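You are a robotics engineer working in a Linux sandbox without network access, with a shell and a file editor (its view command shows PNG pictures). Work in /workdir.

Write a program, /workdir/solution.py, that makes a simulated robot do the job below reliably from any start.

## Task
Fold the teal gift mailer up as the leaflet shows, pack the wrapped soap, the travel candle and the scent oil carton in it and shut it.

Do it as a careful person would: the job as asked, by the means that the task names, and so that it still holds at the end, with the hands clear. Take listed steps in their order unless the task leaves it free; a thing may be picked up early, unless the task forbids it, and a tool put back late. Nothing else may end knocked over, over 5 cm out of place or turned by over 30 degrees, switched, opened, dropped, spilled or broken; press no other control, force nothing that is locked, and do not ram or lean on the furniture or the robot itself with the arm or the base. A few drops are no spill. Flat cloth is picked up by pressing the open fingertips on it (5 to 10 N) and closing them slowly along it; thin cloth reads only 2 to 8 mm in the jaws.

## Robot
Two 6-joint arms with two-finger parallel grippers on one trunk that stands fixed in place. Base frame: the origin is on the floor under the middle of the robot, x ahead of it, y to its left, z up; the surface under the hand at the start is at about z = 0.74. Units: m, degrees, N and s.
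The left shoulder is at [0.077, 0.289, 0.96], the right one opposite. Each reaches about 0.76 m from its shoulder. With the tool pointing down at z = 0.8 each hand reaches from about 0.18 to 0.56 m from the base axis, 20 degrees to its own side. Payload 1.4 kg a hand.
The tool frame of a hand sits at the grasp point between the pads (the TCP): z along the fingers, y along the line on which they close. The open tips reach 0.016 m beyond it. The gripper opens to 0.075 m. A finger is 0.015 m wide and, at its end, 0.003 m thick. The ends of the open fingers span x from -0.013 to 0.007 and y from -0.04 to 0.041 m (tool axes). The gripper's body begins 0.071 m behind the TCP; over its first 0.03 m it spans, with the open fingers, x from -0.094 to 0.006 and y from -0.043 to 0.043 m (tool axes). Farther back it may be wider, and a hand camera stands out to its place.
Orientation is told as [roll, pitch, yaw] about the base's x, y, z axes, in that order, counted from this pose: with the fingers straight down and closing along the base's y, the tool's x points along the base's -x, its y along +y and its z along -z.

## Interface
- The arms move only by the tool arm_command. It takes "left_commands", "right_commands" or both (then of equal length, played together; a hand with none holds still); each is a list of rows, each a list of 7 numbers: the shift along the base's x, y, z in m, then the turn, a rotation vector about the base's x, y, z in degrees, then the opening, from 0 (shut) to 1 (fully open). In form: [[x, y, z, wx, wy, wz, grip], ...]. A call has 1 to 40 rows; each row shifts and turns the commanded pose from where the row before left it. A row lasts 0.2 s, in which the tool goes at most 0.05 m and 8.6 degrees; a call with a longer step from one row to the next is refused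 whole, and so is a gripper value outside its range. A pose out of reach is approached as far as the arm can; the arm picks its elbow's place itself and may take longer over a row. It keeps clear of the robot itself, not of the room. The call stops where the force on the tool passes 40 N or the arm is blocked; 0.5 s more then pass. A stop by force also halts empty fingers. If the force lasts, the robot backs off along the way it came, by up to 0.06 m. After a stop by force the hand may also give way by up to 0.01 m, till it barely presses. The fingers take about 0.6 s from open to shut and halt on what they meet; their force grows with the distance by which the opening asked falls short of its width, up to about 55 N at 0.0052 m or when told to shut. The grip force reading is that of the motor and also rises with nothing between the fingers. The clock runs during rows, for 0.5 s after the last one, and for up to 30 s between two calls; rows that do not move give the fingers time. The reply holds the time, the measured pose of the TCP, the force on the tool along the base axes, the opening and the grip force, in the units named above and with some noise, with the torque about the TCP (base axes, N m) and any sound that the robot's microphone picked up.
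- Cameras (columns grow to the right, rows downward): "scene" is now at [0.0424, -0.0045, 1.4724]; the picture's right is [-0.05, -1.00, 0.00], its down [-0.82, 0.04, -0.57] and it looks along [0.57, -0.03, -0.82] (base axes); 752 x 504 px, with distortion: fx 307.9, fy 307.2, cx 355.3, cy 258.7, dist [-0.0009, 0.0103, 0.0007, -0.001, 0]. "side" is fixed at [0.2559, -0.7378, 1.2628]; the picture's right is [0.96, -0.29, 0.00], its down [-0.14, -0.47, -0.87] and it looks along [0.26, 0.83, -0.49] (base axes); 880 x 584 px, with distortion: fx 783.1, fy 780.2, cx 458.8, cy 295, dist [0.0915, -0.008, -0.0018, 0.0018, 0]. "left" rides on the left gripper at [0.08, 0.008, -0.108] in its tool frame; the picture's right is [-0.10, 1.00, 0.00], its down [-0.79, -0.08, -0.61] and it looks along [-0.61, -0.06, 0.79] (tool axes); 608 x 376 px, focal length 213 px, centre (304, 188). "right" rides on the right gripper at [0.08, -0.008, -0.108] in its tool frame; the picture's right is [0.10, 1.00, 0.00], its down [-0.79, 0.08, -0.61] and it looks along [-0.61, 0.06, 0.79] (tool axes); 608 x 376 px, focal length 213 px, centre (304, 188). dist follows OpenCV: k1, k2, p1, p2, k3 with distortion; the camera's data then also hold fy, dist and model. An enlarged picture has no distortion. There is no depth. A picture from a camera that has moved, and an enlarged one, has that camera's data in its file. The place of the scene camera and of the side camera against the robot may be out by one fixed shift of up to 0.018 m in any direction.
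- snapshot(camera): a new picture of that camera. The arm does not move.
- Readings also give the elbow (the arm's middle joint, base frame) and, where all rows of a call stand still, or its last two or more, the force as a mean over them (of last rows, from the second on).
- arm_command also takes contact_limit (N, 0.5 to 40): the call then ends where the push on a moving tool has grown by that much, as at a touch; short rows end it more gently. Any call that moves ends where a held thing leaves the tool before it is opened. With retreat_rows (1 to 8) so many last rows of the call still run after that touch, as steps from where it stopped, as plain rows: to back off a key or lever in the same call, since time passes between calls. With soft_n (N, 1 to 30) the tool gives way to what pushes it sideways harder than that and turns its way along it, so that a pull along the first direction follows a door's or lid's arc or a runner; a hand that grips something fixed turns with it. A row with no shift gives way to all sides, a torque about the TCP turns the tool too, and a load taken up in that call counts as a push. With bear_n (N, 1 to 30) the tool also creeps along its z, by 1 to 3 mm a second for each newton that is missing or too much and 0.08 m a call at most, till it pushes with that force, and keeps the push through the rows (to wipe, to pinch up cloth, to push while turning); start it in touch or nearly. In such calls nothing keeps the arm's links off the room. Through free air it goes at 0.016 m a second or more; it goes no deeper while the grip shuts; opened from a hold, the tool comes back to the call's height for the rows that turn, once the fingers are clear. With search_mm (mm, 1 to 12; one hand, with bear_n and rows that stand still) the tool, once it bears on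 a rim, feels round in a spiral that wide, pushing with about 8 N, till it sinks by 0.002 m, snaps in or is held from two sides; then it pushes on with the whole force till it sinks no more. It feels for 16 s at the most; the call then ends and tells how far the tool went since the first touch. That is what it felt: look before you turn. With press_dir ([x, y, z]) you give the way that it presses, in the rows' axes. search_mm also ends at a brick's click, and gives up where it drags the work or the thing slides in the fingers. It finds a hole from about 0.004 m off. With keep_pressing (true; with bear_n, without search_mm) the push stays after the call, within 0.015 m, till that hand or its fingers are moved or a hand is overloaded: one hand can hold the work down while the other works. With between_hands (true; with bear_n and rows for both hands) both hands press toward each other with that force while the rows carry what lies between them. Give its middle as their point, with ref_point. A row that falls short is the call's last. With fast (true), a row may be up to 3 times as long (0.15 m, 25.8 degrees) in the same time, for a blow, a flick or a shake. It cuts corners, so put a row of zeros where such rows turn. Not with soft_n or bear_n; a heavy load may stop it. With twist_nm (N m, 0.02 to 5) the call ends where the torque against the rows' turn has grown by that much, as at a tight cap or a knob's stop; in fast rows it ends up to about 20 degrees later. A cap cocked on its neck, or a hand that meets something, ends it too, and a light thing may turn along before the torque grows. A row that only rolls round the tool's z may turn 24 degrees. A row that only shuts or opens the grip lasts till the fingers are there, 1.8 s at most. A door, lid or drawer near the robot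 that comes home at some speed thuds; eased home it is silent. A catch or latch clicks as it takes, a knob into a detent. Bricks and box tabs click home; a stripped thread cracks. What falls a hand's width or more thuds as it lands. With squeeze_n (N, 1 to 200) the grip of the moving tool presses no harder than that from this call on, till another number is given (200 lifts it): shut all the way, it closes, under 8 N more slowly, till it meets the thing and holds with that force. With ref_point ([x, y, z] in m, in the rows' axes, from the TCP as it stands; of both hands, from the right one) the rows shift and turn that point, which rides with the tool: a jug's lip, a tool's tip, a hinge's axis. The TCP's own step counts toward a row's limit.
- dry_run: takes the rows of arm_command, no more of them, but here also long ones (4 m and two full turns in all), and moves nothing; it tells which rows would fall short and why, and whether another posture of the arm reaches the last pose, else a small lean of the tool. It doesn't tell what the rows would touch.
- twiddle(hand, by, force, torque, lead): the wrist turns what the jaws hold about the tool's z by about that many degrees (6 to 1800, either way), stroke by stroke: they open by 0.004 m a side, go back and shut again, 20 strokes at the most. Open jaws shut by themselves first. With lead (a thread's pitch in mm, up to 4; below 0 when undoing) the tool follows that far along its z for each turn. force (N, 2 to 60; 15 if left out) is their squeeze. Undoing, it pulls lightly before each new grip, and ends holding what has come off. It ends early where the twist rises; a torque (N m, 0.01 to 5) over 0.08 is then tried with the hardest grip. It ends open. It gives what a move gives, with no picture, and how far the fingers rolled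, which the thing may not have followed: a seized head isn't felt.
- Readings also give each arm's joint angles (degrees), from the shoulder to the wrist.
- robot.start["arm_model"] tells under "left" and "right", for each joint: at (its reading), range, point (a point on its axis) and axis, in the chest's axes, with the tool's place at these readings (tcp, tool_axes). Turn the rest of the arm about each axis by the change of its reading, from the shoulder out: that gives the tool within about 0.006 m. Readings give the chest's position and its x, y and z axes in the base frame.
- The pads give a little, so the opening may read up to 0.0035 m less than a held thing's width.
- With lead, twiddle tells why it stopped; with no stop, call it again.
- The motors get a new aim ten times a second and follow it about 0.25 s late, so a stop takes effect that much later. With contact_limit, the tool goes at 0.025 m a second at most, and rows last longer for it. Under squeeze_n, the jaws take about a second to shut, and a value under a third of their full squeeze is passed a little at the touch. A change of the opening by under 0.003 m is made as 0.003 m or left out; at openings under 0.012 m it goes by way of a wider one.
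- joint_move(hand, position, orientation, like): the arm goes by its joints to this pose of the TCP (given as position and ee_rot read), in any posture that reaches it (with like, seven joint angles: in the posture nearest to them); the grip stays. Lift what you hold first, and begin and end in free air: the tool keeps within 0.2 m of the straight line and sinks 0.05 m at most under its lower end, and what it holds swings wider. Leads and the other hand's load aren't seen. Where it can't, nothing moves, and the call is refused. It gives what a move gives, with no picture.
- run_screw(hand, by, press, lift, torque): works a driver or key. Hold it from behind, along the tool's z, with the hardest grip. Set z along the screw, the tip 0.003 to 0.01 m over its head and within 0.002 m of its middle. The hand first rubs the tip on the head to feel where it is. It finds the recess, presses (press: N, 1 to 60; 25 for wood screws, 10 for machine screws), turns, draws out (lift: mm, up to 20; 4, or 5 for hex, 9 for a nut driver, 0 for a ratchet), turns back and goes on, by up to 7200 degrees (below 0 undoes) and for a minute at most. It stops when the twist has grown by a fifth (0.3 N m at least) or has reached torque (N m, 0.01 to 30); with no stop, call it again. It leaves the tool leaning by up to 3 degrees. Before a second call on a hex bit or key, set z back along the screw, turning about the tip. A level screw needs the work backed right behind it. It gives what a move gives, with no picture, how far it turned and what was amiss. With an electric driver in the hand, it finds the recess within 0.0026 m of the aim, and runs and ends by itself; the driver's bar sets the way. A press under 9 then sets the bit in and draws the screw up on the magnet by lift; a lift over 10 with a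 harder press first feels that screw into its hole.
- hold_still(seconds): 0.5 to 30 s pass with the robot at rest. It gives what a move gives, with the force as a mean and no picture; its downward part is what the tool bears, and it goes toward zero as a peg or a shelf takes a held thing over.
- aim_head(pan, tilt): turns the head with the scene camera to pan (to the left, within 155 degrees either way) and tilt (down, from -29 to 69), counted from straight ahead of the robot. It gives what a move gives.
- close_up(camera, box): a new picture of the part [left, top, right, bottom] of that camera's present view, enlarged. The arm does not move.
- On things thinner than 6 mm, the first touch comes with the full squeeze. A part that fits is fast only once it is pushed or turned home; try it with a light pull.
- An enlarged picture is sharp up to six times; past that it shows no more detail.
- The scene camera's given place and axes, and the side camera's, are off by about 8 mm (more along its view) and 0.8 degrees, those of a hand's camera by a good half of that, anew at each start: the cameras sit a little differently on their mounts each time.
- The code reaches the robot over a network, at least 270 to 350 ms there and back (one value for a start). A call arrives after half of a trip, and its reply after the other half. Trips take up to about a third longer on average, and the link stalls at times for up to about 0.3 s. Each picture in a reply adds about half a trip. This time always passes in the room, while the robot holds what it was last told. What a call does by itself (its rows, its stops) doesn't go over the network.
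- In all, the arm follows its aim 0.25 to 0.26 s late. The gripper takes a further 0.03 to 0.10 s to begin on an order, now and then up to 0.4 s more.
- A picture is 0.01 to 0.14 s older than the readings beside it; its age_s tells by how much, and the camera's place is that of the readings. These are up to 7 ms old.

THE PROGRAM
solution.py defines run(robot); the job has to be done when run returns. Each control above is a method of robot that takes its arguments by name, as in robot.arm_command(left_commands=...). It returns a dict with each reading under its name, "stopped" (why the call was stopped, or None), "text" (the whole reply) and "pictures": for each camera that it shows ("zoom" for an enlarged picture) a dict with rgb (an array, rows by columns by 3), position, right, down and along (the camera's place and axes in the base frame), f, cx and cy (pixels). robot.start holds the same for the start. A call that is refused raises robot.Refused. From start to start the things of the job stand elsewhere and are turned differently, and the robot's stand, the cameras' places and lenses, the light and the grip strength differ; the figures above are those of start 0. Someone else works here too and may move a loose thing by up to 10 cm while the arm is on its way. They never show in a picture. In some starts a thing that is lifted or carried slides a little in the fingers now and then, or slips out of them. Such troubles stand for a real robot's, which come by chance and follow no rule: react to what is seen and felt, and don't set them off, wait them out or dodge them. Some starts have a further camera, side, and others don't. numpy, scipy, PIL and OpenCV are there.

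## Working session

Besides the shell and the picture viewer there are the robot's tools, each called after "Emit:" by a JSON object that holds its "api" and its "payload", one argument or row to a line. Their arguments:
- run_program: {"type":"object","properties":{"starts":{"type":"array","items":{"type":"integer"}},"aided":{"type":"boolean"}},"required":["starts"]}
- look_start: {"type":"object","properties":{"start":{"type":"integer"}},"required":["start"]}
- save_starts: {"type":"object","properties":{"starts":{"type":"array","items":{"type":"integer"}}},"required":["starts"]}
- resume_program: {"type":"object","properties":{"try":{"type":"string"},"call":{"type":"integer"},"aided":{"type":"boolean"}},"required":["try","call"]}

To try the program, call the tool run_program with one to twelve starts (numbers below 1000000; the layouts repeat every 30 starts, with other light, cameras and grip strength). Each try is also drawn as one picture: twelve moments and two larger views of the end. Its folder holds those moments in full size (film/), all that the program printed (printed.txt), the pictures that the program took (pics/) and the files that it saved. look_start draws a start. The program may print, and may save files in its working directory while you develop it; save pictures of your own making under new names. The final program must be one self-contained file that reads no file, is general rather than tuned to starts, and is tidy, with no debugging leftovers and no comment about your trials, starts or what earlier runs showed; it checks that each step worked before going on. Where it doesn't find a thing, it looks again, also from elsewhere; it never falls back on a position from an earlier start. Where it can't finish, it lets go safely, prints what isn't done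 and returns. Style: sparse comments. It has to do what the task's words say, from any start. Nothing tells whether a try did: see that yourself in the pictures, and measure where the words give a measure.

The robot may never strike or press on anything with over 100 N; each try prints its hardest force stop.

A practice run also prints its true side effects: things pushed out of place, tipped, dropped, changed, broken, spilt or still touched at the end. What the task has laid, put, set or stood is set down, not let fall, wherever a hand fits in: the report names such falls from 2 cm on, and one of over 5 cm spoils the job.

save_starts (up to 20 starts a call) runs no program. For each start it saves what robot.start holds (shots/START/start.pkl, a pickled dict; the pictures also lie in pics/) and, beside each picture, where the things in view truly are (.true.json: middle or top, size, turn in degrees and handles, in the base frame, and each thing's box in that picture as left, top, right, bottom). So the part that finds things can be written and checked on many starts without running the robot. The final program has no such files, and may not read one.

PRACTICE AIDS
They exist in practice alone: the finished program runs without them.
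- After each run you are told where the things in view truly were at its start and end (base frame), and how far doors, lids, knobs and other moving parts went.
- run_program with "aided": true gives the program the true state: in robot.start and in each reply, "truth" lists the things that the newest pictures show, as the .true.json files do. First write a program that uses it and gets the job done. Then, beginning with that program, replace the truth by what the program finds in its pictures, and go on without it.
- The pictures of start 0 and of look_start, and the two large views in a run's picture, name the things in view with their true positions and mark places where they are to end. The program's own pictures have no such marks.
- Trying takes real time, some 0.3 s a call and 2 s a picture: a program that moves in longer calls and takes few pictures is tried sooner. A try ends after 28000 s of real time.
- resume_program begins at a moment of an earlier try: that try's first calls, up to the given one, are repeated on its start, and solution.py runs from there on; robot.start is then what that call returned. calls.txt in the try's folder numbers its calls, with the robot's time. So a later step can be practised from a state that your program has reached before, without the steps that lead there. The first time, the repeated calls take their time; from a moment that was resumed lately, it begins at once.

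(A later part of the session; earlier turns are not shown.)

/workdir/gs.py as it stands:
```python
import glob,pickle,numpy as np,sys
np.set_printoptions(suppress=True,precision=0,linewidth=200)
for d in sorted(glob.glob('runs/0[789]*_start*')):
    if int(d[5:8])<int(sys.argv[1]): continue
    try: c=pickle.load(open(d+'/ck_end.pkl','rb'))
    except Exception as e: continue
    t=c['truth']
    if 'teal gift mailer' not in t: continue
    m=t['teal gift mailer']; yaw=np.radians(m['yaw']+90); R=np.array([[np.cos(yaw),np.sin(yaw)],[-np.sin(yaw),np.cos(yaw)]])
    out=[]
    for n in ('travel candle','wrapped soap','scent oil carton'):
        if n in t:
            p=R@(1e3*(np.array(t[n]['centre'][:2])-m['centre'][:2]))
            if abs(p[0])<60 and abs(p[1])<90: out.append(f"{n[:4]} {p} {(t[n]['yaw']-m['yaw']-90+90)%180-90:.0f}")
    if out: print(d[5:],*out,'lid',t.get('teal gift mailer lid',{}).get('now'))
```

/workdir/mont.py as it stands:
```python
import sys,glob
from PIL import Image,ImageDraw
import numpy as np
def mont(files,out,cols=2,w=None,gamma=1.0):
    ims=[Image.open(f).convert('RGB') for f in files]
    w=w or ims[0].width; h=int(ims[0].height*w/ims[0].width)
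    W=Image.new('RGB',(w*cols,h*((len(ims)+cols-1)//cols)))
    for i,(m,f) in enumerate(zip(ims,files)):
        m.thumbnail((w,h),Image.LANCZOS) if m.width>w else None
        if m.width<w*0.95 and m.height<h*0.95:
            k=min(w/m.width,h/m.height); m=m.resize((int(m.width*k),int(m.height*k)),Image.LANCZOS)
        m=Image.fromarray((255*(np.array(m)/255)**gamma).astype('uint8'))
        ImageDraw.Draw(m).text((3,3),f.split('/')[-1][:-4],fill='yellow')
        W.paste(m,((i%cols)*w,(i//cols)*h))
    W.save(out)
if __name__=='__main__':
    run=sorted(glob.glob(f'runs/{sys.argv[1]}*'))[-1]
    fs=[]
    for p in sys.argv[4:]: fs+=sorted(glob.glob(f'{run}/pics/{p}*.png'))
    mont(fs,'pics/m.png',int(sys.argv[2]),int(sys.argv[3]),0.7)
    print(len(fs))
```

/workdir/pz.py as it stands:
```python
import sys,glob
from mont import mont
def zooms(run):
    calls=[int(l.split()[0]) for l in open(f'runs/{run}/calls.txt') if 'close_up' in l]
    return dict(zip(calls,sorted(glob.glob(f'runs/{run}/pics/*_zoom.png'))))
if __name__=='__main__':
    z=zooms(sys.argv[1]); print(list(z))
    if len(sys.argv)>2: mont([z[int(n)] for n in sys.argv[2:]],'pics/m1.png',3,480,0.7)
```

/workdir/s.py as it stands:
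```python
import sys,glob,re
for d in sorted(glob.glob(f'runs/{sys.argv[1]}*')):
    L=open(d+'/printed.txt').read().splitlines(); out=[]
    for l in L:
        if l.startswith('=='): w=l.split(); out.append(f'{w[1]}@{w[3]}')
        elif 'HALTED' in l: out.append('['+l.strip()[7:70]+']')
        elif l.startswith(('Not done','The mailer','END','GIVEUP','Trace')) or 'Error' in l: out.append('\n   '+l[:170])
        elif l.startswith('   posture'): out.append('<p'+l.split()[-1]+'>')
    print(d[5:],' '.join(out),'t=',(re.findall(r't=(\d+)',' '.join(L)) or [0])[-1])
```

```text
== fold_wing-1 call 382 t=863
  peak r:[ 73. -49. 108.] F[ 1.9  0.7 -0.8] l:[-12.  88.  37.] F[ -1.1   0.4 -12.5] | lid=-25 tuck=65 Rwi=172 | [419.  56.   0.] 
  look 411 [425.6  66.7  -0.2] 0.70/301 Lwi=2 Rwi=92 | off [ 6.6 10.7 -0.2] Lto 80!=93 Lin 100!=86 Lwi 2!=-2
== fold_wing1 call 411 t=913
  peak l:[ 74.  49. 106.] F[ 1.3 -1.5 -1.7] r:[-18. -89.  37.] F[ -1.2  -0.7 -12.1] | lid=-26 Lto=93 Lwi=172 Rto=83 Rin=98 Rwi=94 | [418.  57.   0.] 
  look 445 [426.2  68.9   0.3] 0.68/294 Lwi=98 | off [ 7.2 10.9  0.3] Lto 80!=93 Lin 100!=86
== crease_lid1 call 445 t=970
  landed 2.1 r:[-10. -86.  62.] F[ 0.8  0.8 -2. ] | lid=-15 Lwi=98 Rin=97 |  
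  landed 1.6 r:[ -8. -86.  61.] F[-0.2 -0.4 -0.2] |  |  
  bearing r:[-10. -85.  57.] F[ -2.4  -3.6 -16.6] | Rto=95 Rin=86 |  
  look 467 [425.2  66.    0.3] 0.65/244 lid=36 | off [ 7.2 11.   0.3] Lto 80!=93 Lin 100!=86 Rto 80!=94
  lid 32.8 66.0
== tuck_in1 call 471 t=1020
  landed 3.4 r:[ -8. -85.  62.] F[ 0.4  0.2 -1.2] | back=91 lid=32 Rto=94 |  
  landed 1.9 r:[-10. -86.  62.] F[ 0.4 -0.2 -0.8] |  |  
  bearing r:[ -9. -85.  61.] F[ -1.6  -2.5 -18.6] | Rto=95 |  
  stage 2.5 l:[-21. -20. 101.] F[ 1.7  0.8 -1.1] | lid=50 tuck=116 | [418.  54.   0.] 
   hidden 0.0
  stage 4.7 l:[-23. -22.  85.] F[-0.3  0.9 -1.5] | lid=60 tuck=121 Lwi=97 Rwi=95 | [418.  54.   0.] 
   hidden 0.0
  stage 4.6 l:[-23. -23.  74.] F[-2.   1.7 -1.8] | lid=67 tuck=120 Rwi=98 | [418.  54.   0.] 
   hidden 0.0
  ! 502 arm_command stopped in row 3 (left hand): the held thing left the tool; the commanded pose is now the measured one []
  over (72, 4, 14) l:[-36. -21.  73.] F[-1.9  1.  -1.8] r:[-10. -85.  61.] F[ 0.2  0.2 -2. ] | lid=78 tuck=99 Rwi=106 | [423.  54.   2.] 
  over (75, 4.5, -10) l:[-35. -21.  79.] F[-1.5  0.7 -2.9] r:[ -9. -85.  61.] F[ 0.2  0.2 -2. ] | lid=80 tuck=98 Rwi=111 | [423.  54.   2.] 
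  pressed 1.6 l:[-36. -21.  66.] F[ -1.1  -0.2 -17.7] r:[ -9. -85.  62.] F[ 0.2  0.3 -2.2] | lid=91 tuck=88 Rwi=94 | [423.  55.   2.] 
  look 512 [428.8  65.7   2.4] 0.54/159 lid=90 tuck=88 | off [ 5.8 11.7  0.4] Lto 80!=93 Lin 100!=86
  lid 87.6 88
The mailer is folded, packed and shut.
== end call 516 t=1087
END front=89 back=91 lid=91 tuck=88 Lfrea=90 Lbaea=90 Lou=90 Lto=93 Lin=86 Lwi=97 Rfrea=90 Rbaea=90 Rou=90 Rto=95 Rin=85 Rwi=94

start 167: the program ran to its end; ended at 1027 s after 480 calls; force stops 0; side effects: none; picture: runs/098_start167/film.png
truly, at the start (base frame, m): teal gift mailer middle [0.478, 0.293, 0.741], turned -77.0 degrees; wrapped soap middle [0.421, -0.127, 0.759], turned -79.0 degrees; teal gift mailer inside top [0.482, 0.294, 0.743], turned -77.0 degrees; travel candle middle [0.51, -0.118, 0.761], turned -82.0 degrees; scent oil carton middle [0.594, -0.1, 0.761], turned -87.0 degrees; teal gift mailer front wall middle [0.399, 0.274, 0.741], turned to 0.0 degrees (shut 90.0, open 0.0); teal gift mailer right front ear middle [0.427, 0.164, 0.741], turned to -0.0 degrees (shut 90.0, open 0.0); teal gift mailer left front ear middle [0.374, 0.385, 0.741], turned to -0.0 degrees (shut 90.0, open 0.0); teal gift mailer right outer wall middle [0.507, 0.175, 0.741], turned to -0.0 degrees (shut 90.0, open 0.0); teal gift mailer left outer wall middle [0.45, 0.411, 0.741], turned to -0.0 degrees (shut 90.0, open 0.0); teal gift mailer right wall top middle [0.514, 0.145, 0.741], turned to 0.0 degrees (shut 90.0, open 0.0); teal gift mailer left wall top middle [0.443, 0.441, 0.741], turned to 0.0 degrees (shut 90.0, open 0.0); teal gift mailer back wall middle [0.558, 0.312, 0.741], turned to -0.0 degrees (shut 90.0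, open 0.0); teal gift mailer right inner wall middle [0.521, 0.116, 0.741], turned to 0.0 degrees (shut 90.0, open 0.0); teal gift mailer left inner wall middle [0.436, 0.47, 0.741], turned to 0.0 degrees (shut 90.0, open 0.0); teal gift mailer right back ear middle [0.583, 0.201, 0.741], turned to 0.0 degrees (shut 90.0, open 0.0)
truly, at the end (base frame, m): teal gift mailer middle [0.426, 0.096, 0.741], turned -86.0 degrees; wrapped soap middle [0.43, 0.05, 0.753], turned -175.0 degrees; teal gift mailer inside top [0.43, 0.096, 0.743], turned -86.0 degrees; travel candle middle [0.442, 0.107, 0.755], turned -97.0 degrees; scent oil carton middle [0.424, 0.149, 0.755], turned -175.0 degrees; teal gift mailer left front ear middle [0.39, 0.184, 0.768], turned to 89.5 degrees (shut 90.0, open 0.0); teal gift mailer left wall top middle [0.42, 0.186, 0.796], turned to 92.0 degrees (shut 90.0, open 0.0); teal gift mailer left outer wall middle [0.42, 0.189, 0.769], turned to 89.5 degrees (shut 90.0, open 0.0); teal gift mailer left inner wall middle [0.421, 0.182, 0.769], turned to 87.2 degrees (shut 90.0, open 0.0); teal gift mailer left lid wing middle [0.421, 0.177, 0.774], turned to 92.1 degrees (shut 90.0, open 0.0); teal gift mailer left back ear middle [0.45, 0.188, 0.767], turned to 89.5 degrees (shut 90.0, open 0.0); teal gift mailer front wall middle [0.372, 0.093, 0.769], turned to 89.2 degrees (shut 90.0, open 0.0); teal gift mailer tuck flap middle [0.375, 0.093, 0.768], turned to 88.3 degrees (shut 90.0, open 0.0); teal gift mailer lid middle [0.426, 0.096, 0.794], turned to 91.2 degrees (shut 90.0, open 0.0)
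truly, parts that move: teal gift mailer front wall turns from 90 (shut) to 0 (open) degrees: 0 at the start, 0 to 153.7 on the way, 89.2 at the end; teal gift mailer right front ear turns from 90 (shut) to 0 (open) degrees: -0 at the start, -51.9 to 166.1 on the way, 89.5 at the end; teal gift mailer left front ear turns from 90 (shut) to 0 (open) degrees: -0 at the start, -51.9 to 153 on the way, 89.5 at the end; teal gift mailer right outer wall turns from 90 (shut) to 0 (open) degrees: -0 at the start, -0.1 to 90.6 on the way, 89.5 at the end; teal gift mailer left outer wall turns from 90 (shut) to 0 (open) degrees: -0 at the start, -0.3 to 90.5 on the way, 89.5 at the end; teal gift mailer right wall top turns from 90 (shut) to 0 (open) degrees: 0 at the start, 0 to 97.5 on the way, 92.9 at the end; teal gift mailer left wall top turns from 90 (shut) to 0 (open) degrees: 0 at the start, -0.4 to 98.6 on the way, 92 at the end; teal gift mailer back wall turns from 90 (shut) to 0 (open) degrees: -0 at the start, -0 to 148.5 on the way, 91.3 at the end
9. -26. 170.] F[-0.5 -0.5  0.2] l:[-12.  87.  61.] F[  0.3  -0.5 -22.6] |  | [425.  93.   2.] 
  tuck 2.4 r:[117. -28. 137.] F[ 3.   1.2 -2.3] | back=85 lid=-34 tuck=122 | [425.  93.   2.] 
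  eased r:[ 80. -27. 162.] F[-1.7 -1.3  0.1] | back=89 lid=-16 tuck=66 | [425.  93.   2.] 
  look 350 [436.7  98.8   3.2] 0.76/310 lid=-14 tuck=66 | off [11.7  5.8  1.2] Lto 80!=92 Lin 100!=87
== fold_wing-1 call 350 t=808
  peak r:[ 74. -49. 107.] F[ 1.2  0.4 -0.6] l:[-12.  89.  41.] F[  0.8   0.  -15.7] | lid=-23 Lto=93 Rwi=171 | [425.  95.   3.] 
  look 383 [436.8 101.1   3.3] 0.76/325 Rwi=91 | off [11.8  6.1  0.3] Lto 80!=92 Lin 100!=87
== fold_wing1 call 383 t=862
  peak l:[ 74.  51. 107.] F[ 4.2 -2.8 -2.9] r:[-17. -89.  40.] F[ -0.5  -0.2 -14.2] | lid=-26 Lou=90 Lto=92 Lwi=172 Rto=85 Rwi=91 | [425.  96.   3.] 
  look 413 [436.2 101.2   3.5] 0.75/320 Lwi=91 | off [12.2  5.2  0.5] Lto 80!=92 Lin 100!=87
== crease_lid1 call 413 t=915
  landed -0.0 r:[-11. -88.  60.] F[ 0.1  0.5 -1. ] | lid=-15 Lwi=92 |  
  bearing r:[-10. -88.  62.] F[ -0.7  -0.1 -21.2] |  |  
  look 434 [436.2 101.2   3.5] 0.65/207 lid=35 | off [12.2  6.2  0.5] lid 35!=32 Lto 80!=92 Lin 100!=87
  lid 32.2 68.6
== tuck_in1 call 438 t=964
  landed 0.3 r:[-11. -88.  60.] F[ 0.2  0.5 -0.9] | back=91 lid=32 Rto=86 Rin=93 |  
  bearing r:[-11. -87.  60.] F[ -1.1  -0.9 -20.1] | Rto=94 Rin=86 |  
  stage 2.6 l:[-22. -20. 101.] F[ 3.5 -1.  -2.8] | lid=50 tuck=116 | [424.  95.   3.] 
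   hidden 0.0
  stage 4.0 l:[-24. -21.  85.] F[ 2.6 -1.5 -3.9] | lid=60 tuck=122 | [424.  95.   3.] 
   hidden 0.0
  stage 2.9 l:[-26. -21.  74.] F[ 3.  -2.1 -5.3] | lid=68 tuck=117 | [424.  95.   3.] 
   hidden 0.0
  ! 466 arm_command stopped in row 2 (left hand): the held thing left the tool; the commanded pose is now the measured one []
  over (72, 4, 14) l:[-42. -16.  67.] F[-1.2  0.3 -1.4] r:[-10. -86.  60.] F[-0.2 -0.7 -1. ] | lid=84 tuck=95 Rto=93 | [426.  96.   4.] 
  over (75, 4.5, -10) l:[-41. -15.  74.] F[-1.2  0.1 -1.9] r:[-10. -86.  60.] F[-0.3 -0.7 -1. ] | lid=85 tuck=94 | [426.  96.   4.] 
  pressed 2.0 l:[-41. -18.  66.] F[ -0.9  -1.3 -18.3] r:[-10. -86.  60.] F[-0.3 -0.7 -0.9] | lid=91 tuck=88 | [426.  96.   4.] 
  look 476 [437.5 101.5   4.3] 0.56/166 lid=90 tuck=88 | off [11.5  5.5  0.3] Lto 80!=92 Lin 100!=87
  lid 87.0 88
The mailer is folded, packed and shut.
== end call 480 t=1026
END front=89 back=91 lid=91 tuck=88 Lfrea=90 Lbaea=90 Lou=90 Lto=92 Lin=87 Lwi=92 Rfrea=90 Rbaea=90 Rou=90 Rto=93 Rin=86 Rwi=91
```

```bash
cd /workdir && rm -rf src_ctx16 && cp -r src src_ctx16 && python3 s.py 098 </dev/null | sed 's/@[0-9]*//g' | cut -c1-900 && python3 gs.py 98 </dev/null
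```

```text
098_start152 slide1 pry_side1 pry_side-1 pry_front1 pry_front2 raise_back1 fold_front1 fold_back1 fold_ears-1 square_walls1 roll_side-1 slide1 fold_ears1 fold_ears2 roll_side1 [the side wall is not in the jaws] seat_side1 packtravelca1 [the travel candle has moved] packtravelca2 packwrappeds1 packscentoil1 <p-5.5> <p-16.8> <p-8.2> <p-6.1> <p-2.8> <p-1.3> <p-1.3> <p1.6> <p1.8> <p-1.2> packscentoil2 fold_tuck1 fold_wing-1 fold_wing1 crease_lid1 tuck_in1 
   The mailer is folded, packed and shut. end 
   END front=89 back=91 lid=91 tuck=88 Lfrea=90 Lbaea=90 Lou=90 Lto=93 Lin=86 Lwi=93 Rfrea=90 Rbaea=90 Rou=90 Rto=93 Rin=86 Rwi=93 t= 89
098_start154 slide1 pry_side1 pry_side-1 pry_front1 pry_front2 raise_back1 fold_front1 fold_back1 fold_ears-1 square_walls1 roll_side-1 slide1 fold_ears1 fold_ears2 roll_side1 slide1 packtravelca1 packscentoil1 packwrappeds1 fold_tuck1 fold_wing-1 fold_wing1 crease_lid1 tuck_in1 
   The mailer is folded, packed and shut. end 
   END front=89 back=91 lid=91 tuck=88 Lfrea=90 Lbaea=90 Lou=90 Lto=90 Lin=89 Lwi=93 Rfrea=90 Rbaea=90 Rou=90 Rto=94 Rin=86 Rwi=94 t= 89
098_start155 slide1 pry_side1 pry_side-1 pry_front1 pry_front2 raise_back1 fold_front1 fold_back1 fold_ears-1 square_walls1 square_walls2 roll_side-1 slide1 fold_ears1 fold_ears2 roll_side1 packtravelca1 packwrappeds1 packscentoil1 fold_tuck1 fold_wing-1 fold_wing1 crease_lid1 tuck_in1 
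   The mailer is folded, packed and shut. end 
   END front=89 back=91 lid=91 tuck=88 Lfrea=90 Lbaea=90 Lou=90 Lto=89 Lin=90 Lwi=93 Rfrea=90 Rbaea=90 Rou=90 Rto=93 Rin=86 Rwi=94 t= 89
098_start156 slide1 pry_side1 pry_side-1 pry_front1 pry_front2 raise_back1 fold_front1 fold_back1 fold_ears-1 square_walls1 square_walls2 roll_side-1 <p-0.8> slide1 fold_ears1 fold_ears2 roll_side1 slide1 packtravelca1 <p-4.0> packwrappeds1 packscentoil1 <p-4.9> fold_tuck1 fold_wing-1 fold_wing1 crease_lid1 tuck_in1 
   The mailer is folded, packed and shut. end 
   END front=89 back=91 lid=91 tuck=88 Lfrea=90 Lbaea=90 Lou=90 Lto=90 Lin=89 Lwi=93 Rfrea=90 Rbaea=90 Rou=90 Rto=83 Rin=96 Rwi=92 t= 89
098_start158 slide1 pry_side1 pry_side-1 pry_front1 slide2 pry_front2 raise_back1 fold_front1 fold_back1 fold_ears-1 square_walls1 roll_side-1 fold_ears1 fold_ears2 roll_side1 slide1 packtravelca1 packwrappeds1 packscentoil1 <p-21.9> <p-2.0> <p-30.1> <p-23.5> <p-19.3> <p-15.2> <p-11.2> <p-7.1> <p-2.9> <p0.3> packscentoil2 <p-10.5> <p-18.3> <p-12.5> <p-8.4> <p-4.3> <p-0.0> packscentoil3 fold_tuck1 fold_wing-1 fold_wing1 crease_lid1 tuck_in1 
   The mailer is folded, packed and shut. end 
   END front=89 back=91 lid=91 tuck=88 Lfrea=90 Lbaea=90 Lou=90 Lto=92 Lin=87 Lwi=93 Rfrea=90 Rbaea=90 Rou=90 Rto=83 Rin=96 Rwi=95 t= 89
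098_start162 slide1 slide2 pry_side1 pry_side-1 pry_front1 pry_front2 raise_back1 fold_front1 fold_back1 fold_ears-1 fold_ears-2 square_walls1 roll_side-1 slide1 fold_ears1 fold_ears2 roll_side1 packtravelca1 packwrappeds1 packscentoil1 fold_tuck1 fold_wing-1 fold_wing1 crease_lid1 tuck_in1 
   The mailer is folded, packed and shut. end 
   END front=89 back=91 lid=91 tuck=88 Lfrea=90 Lbaea=90 Lou=90 Lto=86 Lin=93 Lwi=93 Rfrea=90 Rbaea=90 Rou=90 Rto=94 Rin=86 Rwi=93 t= 89
098_start164 slide1 pry_side1 pry_side-1 pry_front1 pry_front2 raise_back1 fold_front1 fold_back1 fold_ears-1 square_walls1 roll_side-1 slide1 fold_ears1 fold_ears2 roll_side1 slide1 packtravelca1 packscentoil1 packwrappeds1 fold_tuck1 fold_wing-1 fold_wing1 fold_wing2 crease_lid1 tuck_in1 
   The mailer is folded, packed and shut. end 
   END front=89 back=91 lid=91 tuck=88 Lfrea=90 Lbaea=90 Lou=90 Lto=92 Lin=87 Lwi=92 Rfrea=90 Rbaea=90 Rou=90 Rto=95 Rin=85 Rwi=92 t= 89
098_start166 slide1 slide2 pry_side1 pry_side-1 pry_front1 pry_front2 raise_back1 fold_front1 fold_back1 fold_ears-1 square_walls1 roll_side-1 slide1 fold_ears1 fold_ears2 roll_side1 packtravelca1 packwrappeds1 <p-30.8> packwrappeds2 packscentoil1 <p1.0> packscentoil2 fold_tuck1 fold_wing-1 fold_wing1 crease_lid1 [the lid does not go down] slide1 fold_tuck2 fold_wing-2 fold_wing2 crease_lid2 tuck_in1 [the tuck flap does not go in] tuck_in2 press_lid1 
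   The mailer is folded, packed and shut. end 
   END front=89 back=91 lid=92 tuck=88 Lfrea=90 Lbaea=90 Lou=90 Lto=92 Lin=87 Lwi=99 Rfrea=90 Rbaea=90 Rou=90 Rto=94 Rin=85 Rwi=99 t= 89
098_start167 slide1 pry_side1 pry_side-1 pry_front1 pry_front2 raise_back1 fold_front1 fold_back1 fold_ears-1 square_walls1 roll_side-1 slide1 fold_ears1 fold_ears2 roll_side1 packtravelca1 packwrappeds1 packscentoil1 fold_tuck1 fold_wing-1 fold_wing1 crease_lid1 tuck_in1 
   The mailer is folded, packed and shut. end 
   END front=89 back=91 lid=91 tuck=88 Lfrea=90 Lbaea=90 Lou=90 Lto=92 Lin=87 Lwi=92 Rfrea=90 Rbaea=90 Rou=90 Rto=93 Rin=86 Rwi=91 t= 89
098_start173 slide1 slide2 pry_side1 pry_side-1 pry_front1 pry_front2 raise_back1 fold_front1 fold_back1 fold_ears-1 square_walls1 roll_side-1 fold_ears1 fold_ears2 roll_side1 slide1 packtravelca1 [the travel candle has moved] packtravelca2 packscentoil1 [the scent oil carton has moved] packscentoil2 packwrappeds1 fold_tuck1 fold_wing-1 fold_wing1 crease_lid1 tuck_in1 
   The mailer is folded, packed and shut. end 
   END front=89 back=91 lid=91 tuck=88 Lfrea=90 Lbaea=90 Lou=90 Lto=93 Lin=86 Lwi=97 Rfrea=90 Rbaea=90 Rou=90 Rto=95 Rin=85 Rwi=94 t= 89
098_start174 slide1 slide2 pry_side1 pry_side-1 pry_front1 pry_front2 raise_back1 fold_front1 pry_front3 fold_front2 fold_back1 fold_ears-1 square_walls1 roll_side-1 [the side panel has not come along] roll_side-2 [the side panel has not come along] roll_side-3 slide1 fold_ears1 fold_ears2 roll_side1 packtravelca1 packwrappeds1 packscentoil1 fold_tuck1 fold_wing-1 fold_wing1 crease_lid1 tuck_in1 
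   The mailer is folded, packed and shut. end 
   END front=89 back=91 lid=91 tuck=88 Lfrea=90 Lbaea=90 Lou=90 Lto=92 Lin=87 Lwi=94 Rfrea=90 Rbaea=90 Rou=90 Rto=76 Rin=103 Rwi=93 t= 89
098_start175 slide1 slide2 pry_side1 pry_side-1 pry_front1 pry_front2 raise_back1 fold_front1 fold_back1 fold_ears-1 square_walls1 roll_side-1 slide1 fold_ears1 fold_ears2 roll_side1 slide1 packtravelca1 [the travel candle has moved] packtravelca2 packwrappeds1 <p-3.4> packwrappeds2 packscentoil1 fold_tuck1 fold_tuck2 <p0.0> fold_wing-1 fold_wing1 crease_lid1 tuck_in1 
   The mailer is folded, packed and shut. end 
   END front=89 back=91 lid=91 tuck=88 Lfrea=90 Lbaea=90 Lou=90 Lto=93 Lin=86 Lwi=93 Rfrea=90 Rbaea=90 Rou=90 Rto=94 Rin=86 Rwi=95 t= 89
098_start152 trav [16. 10.] -57 wrap [  3. -47.] 1 scen [ 3. 53.] 0 lid 91.4
098_start154 trav [16. 12.] -1 wrap [ -5. -45.] -2 scen [ 2. 53.] 3 lid 91.2
098_start155 trav [17. 12.] -31 wrap [  2. -42.] 0 scen [ 1. 56.] 1 lid 91.4
098_start156 trav [16. 13.] -55 wrap [  2. -43.] 0 scen [ 3. 56.] 0 lid 91.2
098_start158 trav [16. 10.] -83 wrap [ -1. -47.] 1 scen [ 6. 51.] 0 lid 91.3
098_start162 trav [17. 14.] 19 wrap [ -3. -48.] 0 scen [ 2. 57.] 2 lid 91.4
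098_start164 trav [14. 12.] -74 wrap [  2. -42.] 0 scen [ 1. 56.] 2 lid 91.3
098_start166 trav [ 6. 14.] 85 wrap [-10. -35.] 0 scen [-5. 58.] 4 lid 91.5
098_start167 trav [17. 10.] 79 wrap [  1. -46.] 1 scen [ 2. 53.] 1 lid 91.2
098_start173 trav [16. 25.] 76 wrap [ -3. -22.] -4 scen [-3. 61.] 5 lid 91.2
098_start174 trav [15. 13.] -47 wrap [  2. -43.] -1 scen [ 3. 56.] 2 lid 91.2
098_start175 trav [15. 11.] 12 wrap [  2. -51.] -1 scen [ 5. 54.] 3 lid 91.3
```

```bash
cd /workdir && awk '/== pry_front1/,/== slide1 call [12]/' runs/098_start174/printed.txt | cut -c1-200
```

```text
== pry_front1 call 67 t=151
  pinched 59.7 l:[-82.  51.   1.] F[ -2.5  -0.3 -27.4] | Rin=13 |  
  rocked 35.9 l:[-73.  50.  16.] F[ -2.6  -0.4 -20.9] | front=12 |  
  look 75 [416.6 195.4   9.8] 0.95/365 front=11 Rto=5 Rin=11 | off [11.6  5.4 -0.2] 
== pry_front2 call 75 t=172
  pinched 58.7 l:[-81.  51.   2.] F[ -2.4  -0.1 -28.4] |  |  
  rocked 50.0 l:[-79.  52.  25.] F[ -2.   -0.2 -21.4] | front=55 |  
  look 83 [416.4 195.    9.8] 0.87/334 front=23 Rto=1 Rin=14 | off [12.4  6.  -0.2] 
== raise_back1 call 83 t=192
  under l:[151.  68.  54.] F[ 1.4 -0.3  0.8] r:[-88. -28.  10.] F[ 0.5  0.4 -9.4] | front=15 | [397. 188.  13.] 
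  raised l:[ 29.  65. 116.] F[-3.4  1.8  2.5] r:[-29. -21.  11.] F[  0.3  -1.1 -16.5] | front=19 back=87 lid=5 Lwi=19 Rou=1 | [398. 189.  13.] 
  look 98 [409.5 193.   12.5] 0.86/308 front=17 back=38 tuck=3 Lto=2 Lwi=7 Rbaea=-8 Rwi=-7 | off [11.5  6.  -0.5] Lwi 7!=11
== fold_front1 call 98 t=235
   confirm 852.8
  peak l:[-17.  58.   9.] F[-0.4  0.1  0.6] r:[ 16. -37.   3.] F[ -0.4  -0.2 -22. ] | front=10 back=38 lid=1 Lwi=11 | [398. 184.  12.] 
  look 117 [408.7 188.4  11.9] 0.94/339 front=9 | off [11.7  5.4 -0.1] Lwi 7!=11
== pry_front3 call 117 t=277
  pinched 59.1 l:[-81.  51.   1.] F[ -2.6  -0.2 -27.5] |  |  
  rocked 50.5 l:[-78.  50.  25.] F[ -2.   -0.1 -21.6] | front=53 |  
  look 125 [410.1 188.3  11.8] 0.86/309 front=20 Lto=5 | off [12.1  5.3 -0.2] Lto 5!=1 Lwi 8!=11
== fold_front2 call 125 t=297
  peak l:[-15.  42.  26.] F[  9.4  -0.8 -19.7] r:[ 16. -36.   2.] F[ -0.5  -0.7 -21.6] | front=155 back=37 Lfrea=-56 Rfrea=-56 | [400. 180.  11.] 
  look 144 [412.2 185.8  10.6] 0.94/397 front=83 back=35 lid=3 Lfrea=-32 Lwi=13 Rfrea=-31 | off [12.2  5.8 -0.4] Lto 5!=1
== fold_back1 call 144 t=340
  peak l:[14. 61. 32.] F[ -7.2  -1.6 -18.2] r:[ -16. -121.    0.] F[ -0.5  -1.2 -21.2] | front=85 back=148 lid=2 Lfrea=-32 Lbaea=-26 Rfrea=-32 Rbaea=-26 Rou=-0 | [400. 180.  11.] 
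  look 162 [411.8 185.9  10.8] 0.86/368 back=87 tuck=-1 Lbaea=-14 Lwi=5 Rbaea=-11 Rwi=-3 | off [11.8  5.9 -0.2] Lto 4!=0 Lwi 5!=11
== fold_ears-1 call 162 t=384
  ear 86 r:[ 18. -94.  18.] F[-0.4  0.4  0.1] | back=85 Lbaea=-12 Rbaea=88 | [400. 180.  11.] 
  ear 164 r:[-45. -56.  19.] F[-1.2  0.1 -0.2] | front=79 Rfrea=166 Rbaea=45 | [400. 180.  11.] 
  ear 164 r:[ 48. -55.  27.] F[ 1.2  0.7 -1.2] | back=71 Rfrea=88 Rbaea=164 | [400. 180.  11.] 
  look 181 [411.6 185.3  10.7] 0.87/376 front=77 back=71 Lto=2 Lwi=8 Rfrea=85 Rbaea=87 Rto=-3 Rin=20 Rwi=0 | off [11.6  5.3 -0.3] Lwi 8!=11
== square_walls1 call 181 t=438
  look 194 [414.3 185.7   9.7] 0.82/355 front=83 back=86 Rto=0 Rin=17 Rwi=-3 | off [12.3  5.7 -0.3] Lwi 6!=11
== roll_side-1 call 194 t=478
   table 6.2
  under r:[   1. -207.    6.] F[ 0.1  2.6 -1.6] | front=85 back=85 Rfrea=86 Rbaea=87 |  
  rolled r:[-17. -99.  37.] F[ 0.2 -0.3 -0.6] | Rto=-1 Rin=38 | [402. 180.  10.] 
   HALTED the side panel has not come along
  look 209 [414.6 185.6   9.7] 0.84/362 Rto=5 Rin=36 | off [11.6  5.6 -0.3] Lwi 6!=11
== roll_side-2 call 209 t=516
   confirm 325.1
  rolled r:[-18. -99.  37.] F[ 0.1 -0.3 -0.2] | Rin=26 | [403. 181.  10.] 
   HALTED the side panel has not come along
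  look 223 [414.8 185.9   9.8] 0.83/358 Rto=-1 Rin=29 | off [11.8  4.9 -0.2] Lwi 7!=11
== roll_side-3 call 223 t=552
   table 5.3
  under r:[  -1. -198.    6.] F[-0.4 -0.5  0.4] |  |  
  rolled r:[ -6. -90.  50.] F[-0.4 -0.8 -2.4] | Rfrea=88 Rbaea=88 Rou=83 Rto=11 Rin=117 | [403. 181.  10.] 
  bent r:[ -4. -82.  47.] F[ 0.9 -0.4 -2.9] | Rto=10 Rin=120 | [403. 181.  10.] 
  down 1.0 31.9 r:[ -2. -78.  24.] F[ 0.6  0.2 -2.3] | Rfrea=90 Rbaea=90 Rou=90 Rto=8 Rin=138 | [403. 181.  10.] 
  ! 238 arm_command stopped in row 4 (right hand): the held thing left the tool; the commanded pose is now the measured one []
  pinched 8.4 r:[ -0. -89.  22.] F[ 0.3  0.2 -1.5] | Rto=57 Rin=122 | [403. 181.  10.] 
  tilt 0 8.4 r:[ -3. -85.  22.] F[  0.1  -0.6 -16.1] | lid=1 Rto=59 Rin=120 | [399. 182.  11.] 
  tilt 9 10.8 r:[ -4. -83.  22.] F[  0.   -6.6 -13.2] | Rto=65 Rin=115 | [400. 182.  11.] 
  tilt 14 14.1 r:[ -4. -85.  22.] F[  0.   -6.3 -12.6] | Rto=75 Rin=105 | [400. 182.  11.] 
  ! 249 arm_command None ['heard: click, click']
  tilt 18 16.5 r:[ -4. -86.  22.] F[ -0.1  -6.4 -11.9] | Rto=80 Rin=101 | [400. 182.  11.] 
  tilt 22 19.2 r:[ -3. -86.  22.] F[  0.4  -5.8 -11.6] | Rto=81 | [400. 182.  11.] 
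  ease 0.65 19.8 r:[ -3. -88.  22.] F[ 0.3 -4.6 -6.5] | Rin=100 | [400. 182.  11.] 
  ease 0.35 21.1 r:[ -2. -90.  22.] F[ 0.3 -2.8 -3. ] |  | [400. 182.  11.] 
  ease 0.15 21.5 r:[ -1. -91.  22.] F[ 0.2 -1.6 -0.4] | front=86 | [400. 182.  11.] 
  loose 38.6 r:[ -4. -95.  16.] F[0.2 0.1 0.3] | front=88 back=88 Rto=79 | [400. 181.  11.] 
  look 263 [413.  186.9  11.2] 0.79/309 back=89 Lto=4 Rfrea=90 Rbaea=90 Rou=89 Rto=-15 Rin=130 | off [12.   5.9  0.2] Lto 4!=0 Lwi 6!=11
== slide1 call 263 t=625
```

```bash
cd /workdir && awk '/== packtravelca1/,/== tuck_in1/' runs/098_start166/printed.txt | cut -c1-200
```

```text
== packtravelca1 call 294 t=691
  gripped 48.6 15.8 [ 1.9 -0.7  1.3]
  set 48.6 [21.  11.5 10.7] r:[18. 12. 11.] F[ 0.2 -0.3 -2.1] |  |  
  look 310 [439.3  99.9   2.6] 0.77/247 Lto=80 Lin=100 | off [6.3 5.9 0.6] Lto 80!=88 Lin 100!=91
  goods [11. 14.  2.]/79 err[-2. -0. -0.] [-180. -379.    9.]/-19 err[2. 0. 0.] [-116. -218.    9.]/-28 err[ 1. -1.  0.]
== packwrappeds1 call 311 t=728
   posture (-16.900711059570312, 31, 5) -30.8
   turn -16.9 63.6 -12 5.6 6.3
  gripped 47.7 15.7 [ 1.   1.3 -1.3]
  set 47.7 [-184.  -385.6   14. ] r:[-183. -383.   16.] F[ 0.  -1.2 -3.8] |  |  
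  look 324 [439.4 100.    2.5] 0.78/249  | off [6.4 6.  0.5] Lto 80!=88 Lin 100!=91
  goods [11. 14.  2.]/79 err[-2. -0. -0.] [-177. -372.    9.]/61 err[3. 1. 0.] [-116. -218.    9.]/-28 err[ 1. -1.  0.]
== packwrappeds2 call 325 t=756
  gripped 47.7 14.8 [ 0.6 -1.3  0.1]
  set 47.7 [ -7.  -42.6  13.6] r:[ -8. -42.  14.] F[ 0.1 -0.3 -1.5] |  |  
  look 341 [439.4 100.    2.6] 0.74/237  | off [6.4 6.  0.6] Lto 80!=88 Lin 100!=91
  goods [11. 14.  2.]/80 err[-2. -0. -0.] [ -5. -40.   2.]/1 err[ 1.  1. -0.] [-116. -218.    9.]/-27 err[ 1. -1.  0.]
== packscentoil1 call 342 t=790
   posture (-24.77442169189453, 31, -9) 1.0
   turn -24.8 63.0 8 15.9 23.1
  gripped 23.7 5.0 [0.9 0.5 0.6]
  set 23.7 [-120.4 -225.    13.9] r:[-121. -225.   13.] F[-0.2 -0.3 -0.7] |  |  
  look 355 [439.4 100.    2.6] 0.75/238  | off [6.4 6.  0.6] Lto 80!=88 Lin 100!=91
  goods [11. 14.  2.]/80 err[-2. -0. -0.] [ -5. -40.   2.]/1 err[ 1.  1. -0.] [-115. -217.    9.]/60 err[ 1. -0.  0.]
== packscentoil2 call 356 t=818
  gripped 23.7 5.3 [-0.7  0.2 -0.5]
  set 23.7 [-7.  57.9 11.7] r:[-6. 58. 14.] F[ 0.2  0.2 -2.1] |  |  
  look 372 [439.5  99.9   2.6] 0.73/233  | off [6.5 5.9 0.6] Lto 80!=88 Lin 100!=91
  goods [11. 15.  2.]/80 err[-2. -0. -0.] [ -5. -40.   2.]/1 err[ 1.  1. -0.] [-1. 58.  2.]/3 err[-2. -0. -0.]
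== fold_tuck1 call 373 t=853
  landed -1.7 l:[-12.  86.  63.] F[ 1.5 -1.3 -3.4] |  |  
  bearing l:[-13.  85.  59.] F[ -0.7   1.  -20.3] | Lto=94 Lin=86 |  
  astride 2.4 r:[ 58. -25. 171.] F[-0.1 -0.4  0.3] l:[-13.  86.  61.] F[ -0.5   0.8 -20.6] | lid=0 tuck=-1 | [433.  94.   1.] 
  tuck 2.4 r:[118. -30. 137.] F[ 0.1 -1.  -1.2] | back=85 lid=-36 tuck=122 | [434.  94.   2.] 
  eased r:[ 81. -28. 163.] F[-1.8 -0.9  1. ] | back=89 lid=-17 tuck=67 | [434.  94.   2.] 
  look 390 [440.5 100.    2.7] 0.80/328 lid=-15 tuck=65 | off [6.5 6.  0.7] Lto 80!=93 Lin 100!=86
== fold_wing-1 call 390 t=893
  peak r:[ 75. -49. 108.] F[ 0.4  0.5 -1.6] l:[-12.  89.  39.] F[ -0.3   0.2 -13.8] | lid=-28 Rwi=172 | [433.  94.   1.] 
  look 423 [440.1  99.5   2.5] 0.75/336 Rwi=97 | off [6.1 6.5 0.5] Lto 80!=92 Lin 100!=87
== fold_wing1 call 423 t=950
  peak l:[ 74.  52. 106.] F[ 2.2 -1.1 -1.5] r:[-20. -87.  37.] F[ -0.8  -0.8 -12.6] | Lto=92 Lwi=172 Rwi=98 | [433.  95.   2.] 
  look 454 [439.3 101.3   2.6] 0.78/348 Lwi=94 | off [6.3 6.3 0.6] Lto 80!=92 Lin 100!=87
== crease_lid1 call 454 t=1005
  landed 2.3 r:[-11. -86.  63.] F[ 0.6  0.8 -1.9] | lid=-17 Lwi=94 |  
  landed 0.8 r:[-11. -87.  63.] F[ 0.4  0.4 -1.6] |  |  
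  bearing r:[-14. -83.  60.] F[ -1.3  -2.7 -19. ] | Rto=86 Rin=93 |  
   HALTED the lid does not go down
  look 479 [414.9  52.6   1.2] 0.40/172 lid=-2 tuck=53 Lwi=110 Rwi=81 | off [ 6.9 20.6  1.2] Lto 80!=92 Lin 100!=87 Lwi 110!=94 Rto 80!=94 Rin 100!=85
  look 481 [415.3  37.9   1.2] 0.67/290 Lwi=94 Rwi=98 | off [7.3 5.9 1.2] Lto 80!=92 Lin 100!=87 Rto 80!=94 Rin 100!=85
== slide1 call 481 t=1052
   route [415.3  37.9   1.2] [436.  76.   0.] 3
  look 490 [431.6  70.7  -1.8] 0.71/324  | off [6.6 5.7 1.2] Lto 80!=91 Lin 100!=89
== fold_tuck2 call 490 t=1074
  landed -2.2 l:[-10.  86.  65.] F[ 1.6 -1.4 -3.4] | back=90 lid=-4 tuck=53 Lto=91 Lin=89 Rto=94 Rin=85 Rwi=100 |  
  landed -1.4 l:[-10.  87.  65.] F[ 1.3 -1.  -3.1] |  |  
  bearing l:[-12.  86.  62.] F[ -0.8   1.1 -20.6] | Lto=94 Lin=86 |  
  astride 2.4 r:[ 52. -23. 169.] F[-0.9 -0.5  0.3] l:[-12.  86.  61.] F[ -0.8   1.1 -20.7] | lid=-3 tuck=51 | [426.  64.  -3.] 
  tuck 2.7 r:[114. -23. 143.] F[ 3.5  0.5 -2.1] | back=85 lid=-31 tuck=117 | [428.  64.  -2.] 
  eased r:[ 78. -22. 166.] F[-0.   0.2 -0.7] | back=89 lid=-14 tuck=64 | [428.  64.  -2.] 
  look 508 [435.6  69.9  -0.9] 0.81/322 lid=-10 tuck=63 Rwi=73 | off [6.6 5.9 1.1] Lto 80!=93 Lin 100!=86
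== fold_wing-2 call 508 t=1115
  peak r:[ 72. -50. 105.] F[ 0.8 -0.5 -0.7] l:[-20.  88.  39.] F[  0.4   0.2 -15.1] | lid=-24 Lto=93 Lin=87 Rwi=172 | [427.  64.  -2.] 
  look 527 [434.2  70.4  -0.9] 0.73/339 Rwi=98 | off [7.2 6.4 1.1] Lto 80!=92 Lin 100!=87
== fold_wing2 call 527 t=1156
  peak l:[ 71.  51. 107.] F[ 3.1 -1.8 -1.6] r:[-22. -86.  34.] F[ -0.9  -1.  -11.8] | lid=-23 Lto=92 Lwi=172 Rin=87 Rwi=99 | [427.  66.  -2.] 
  look 545 [434.8  73.5  -1.4] 0.72/335 Lwi=99 | off [6.8 6.5 0.6] Lto 80!=92 Lin 100!=87
== crease_lid2 call 545 t=1195
  landed 2.7 r:[-10. -85.  60.] F[ 0.2  0.  -0.7] | lid=-13 Lwi=99 Rto=93 |  
  landed 2.5 r:[-11. -85.  60.] F[-0.2 -0.9  0.5] |  |  
  landed -1.0 r:[-11. -89.  62.] F[ 0.7  0.6 -1.8] |  |  
  bearing r:[-16. -84.  58.] F[ -1.6  -3.8 -16.9] | Rto=95 Rin=85 |  
  look 568 [433.   68.1  -1.9] 0.65/222 lid=38 | off [7.  6.1 1.1] Lto 80!=92 Lin 100!=87
  lid 34.9 65.2
== tuck_in1 call 572 t=1249
```

```bash
cd /workdir && grep -n " ! " runs/098_start166/printed.txt runs/098_start174/printed.txt | grep -v click | cut -c1-220; python3 pz.py 098_start166 </dev/null | tr ',' '\n' | awk '$1>445 && $1<485' | tr '\n' ' '; ls runs/098_start166/film; sed -n 455,482p runs/098_start166/calls.txt | cut -c1-140
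```

```text
runs/098_start166/printed.txt:79:  ! 271 arm_command stopped in row 4 (right hand): the force on the tool passed its limit at 40 N (the readings are from after the stop); the commanded pose is now the measured one []
runs/098_start166/printed.txt:80:  ! 272 arm_command stopped in row 1 (left hand): the held thing left the tool; the commanded pose is now the measured one []
runs/098_start166/printed.txt:171:  ! 587 arm_command stopped in row 2 (left hand): the held thing left the tool; the commanded pose is now the measured one []
runs/098_start166/printed.txt:187:  ! 637 arm_command stopped in row 4 (left hand): the held thing left the tool; the commanded pose is now the measured one []
runs/098_start174/printed.txt:68:  ! 238 arm_command stopped in row 4 (right hand): the held thing left the tool; the commanded pose is now the measured one []
runs/098_start174/printed.txt:99:  ! 328 arm_command stopped in row 4 (right hand): the force on the tool passed its limit at 40 N (the readings are from after the stop); the commanded pose is now the measured one []
 449  454  456  461  479  481  483 00_0s.png
01_48s.png
02_91s.png
03_154s.png
04_220s.png
05_346s.png
06_484s.png
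07_704s.png
08_824s.png
09_1017s.png
10_1170s.png
11_1401s.png
455 1010.5 s arm_command
456 1010.8 s close_up
457 1012.6 s arm_command
458 1014.7 s arm_command
459 1017.0 s arm_command
460 1021.4 s arm_command
461 1021.8 s close_up
462 1024.4 s arm_command
463 1026.1 s arm_command
464 1027.2 s arm_command
465 1028.2 s arm_command
466 1029.9 s arm_command
467 1031.0 s arm_command
468 1032.0 s arm_command
469 1033.7 s arm_command
470 1034.7 s arm_command
471 1035.8 s arm_command
472 1037.3 s arm_command
473 1038.3 s arm_command
474 1039.4 s arm_command
475 1042.1 s arm_command
476 1045.8 s arm_command
477 1048.7 s arm_command
478 1051.8 s arm_command
479 1052.2 s close_up
480 1053.9 s snapshot
481 1054.5 s close_up
482 1059.8 s arm_command
```

```bash
cd /workdir && python3 pz.py 098_start166 454 461 481 </dev/null >/dev/null && python3 - <<'E'
from mont import mont
import glob
from pz import zooms
z=zooms('098_start166')
mont([z[456],z[461],z[481],'runs/098_start166/film/09_1017s.png'],'pics/m1.png',2,640,0.7)
E
sed -n 72,84p runs/098_start166/printed.txt | cut -c1-170;  sed -n 93,103p runs/098_start174/printed.txt | cut -c1-170
```

```text
  wing l:[ 77. 116. 113.] F[ 1.2 -0.4 -0.5] | back=86 lid=-7 Lfrea=87 Lwi=-16 | [434.  97.   3.] 
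   table 1.0
  under l:[ -1. 204.   3.] F[ 0.6 -2.3 -1.8] | back=88 lid=-1 Lwi=-2 |  
  rolled l:[-1. 92. 55.] F[-0.2 -0.2 -3.8] | Lfrea=90 Lou=90 Lto=93 Lin=29 | [435.  96.   2.] 
  bent l:[-1. 83. 45.] F[-0.2  0.4 -2.2] | Lbaea=91 Lou=89 Lto=98 Lin=30 | [435.  96.   2.] 
  down 1.0 32.1 l:[ 3. 78. 25.] F[ 0.3 -0.2 -2.9] | Lbaea=89 Lin=50 | [435.  96.   2.] 
  down 2.0 32.1 l:[ 2. 79. 22.] F[-0.5  0.1 -1.9] | Lin=52 | [435.  96.   2.] 
  ! 271 arm_command stopped in row 4 (right hand): the force on the tool passed its limit at 40 N (the readings are from after the stop); the commanded pose is now the me
  ! 272 arm_command stopped in row 1 (left hand): the held thing left the tool; the commanded pose is now the measured one []
  pinched 8.7 l:[-2. 89. 19.] F[ 0.1  0.2 -0.1] | front=87 Lou=90 Lto=71 Lin=109 | [435.  95.   3.] 
  tilt 0 8.7 l:[-4. 87. 20.] F[  0.6   0.3 -17.4] |  | [432.  94.   2.] 
  ! 279 arm_command None ['heard: click, click']
  tilt 9 11.4 l:[-5. 86. 19.] F[ -0.3   6.7 -12.5] | Lto=80 Lin=100 | [432.  94.   2.] 
  wing l:[ 77. 116. 114.] F[ 1.5 -0.5 -0.4] | back=86 lid=-7 Lfrea=88 Lwi=-17 Rto=75 | [422. 104.   4.] 
   table 1.4
  under l:[  1. 203.   3.] F[ 0.4 -1.7 -1.3] | back=88 lid=-2 Lwi=-2 |  
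  rolled l:[-2. 89. 54.] F[-0.6  0.3 -2.7] | Lfrea=90 Lou=90 Lto=88 Lin=32 | [422. 104.   4.] 
  bent l:[-0. 80. 43.] F[-0.5  1.  -0.6] | Lbaea=89 Lou=88 Lto=98 | [422. 104.   4.] 
  down 1.0 32.5 l:[ 3. 77. 24.] F[ 0.2  0.  -2.2] | Lin=50 | [422. 104.   4.] 
  ! 328 arm_command stopped in row 4 (right hand): the force on the tool passed its limit at 40 N (the readings are from after the stop); the commanded pose is now the me
  pinched 8.6 l:[ 2. 86. 20.] F[ 0.1  0.1 -0.4] | Lou=90 Lto=71 Lin=109 | [425. 100.   4.] 
  tilt 0 8.6 l:[-0. 86. 22.] F[  0.8   0.2 -18.1] |  | [420. 101.   3.] 
  ! 335 arm_command None ['heard: click, click']
  tilt 9 11.2 l:[-0. 86. 21.] F[ -0.1   6.7 -12.9] | Lto=80 Lin=100 | [421. 102.   3.] 
```

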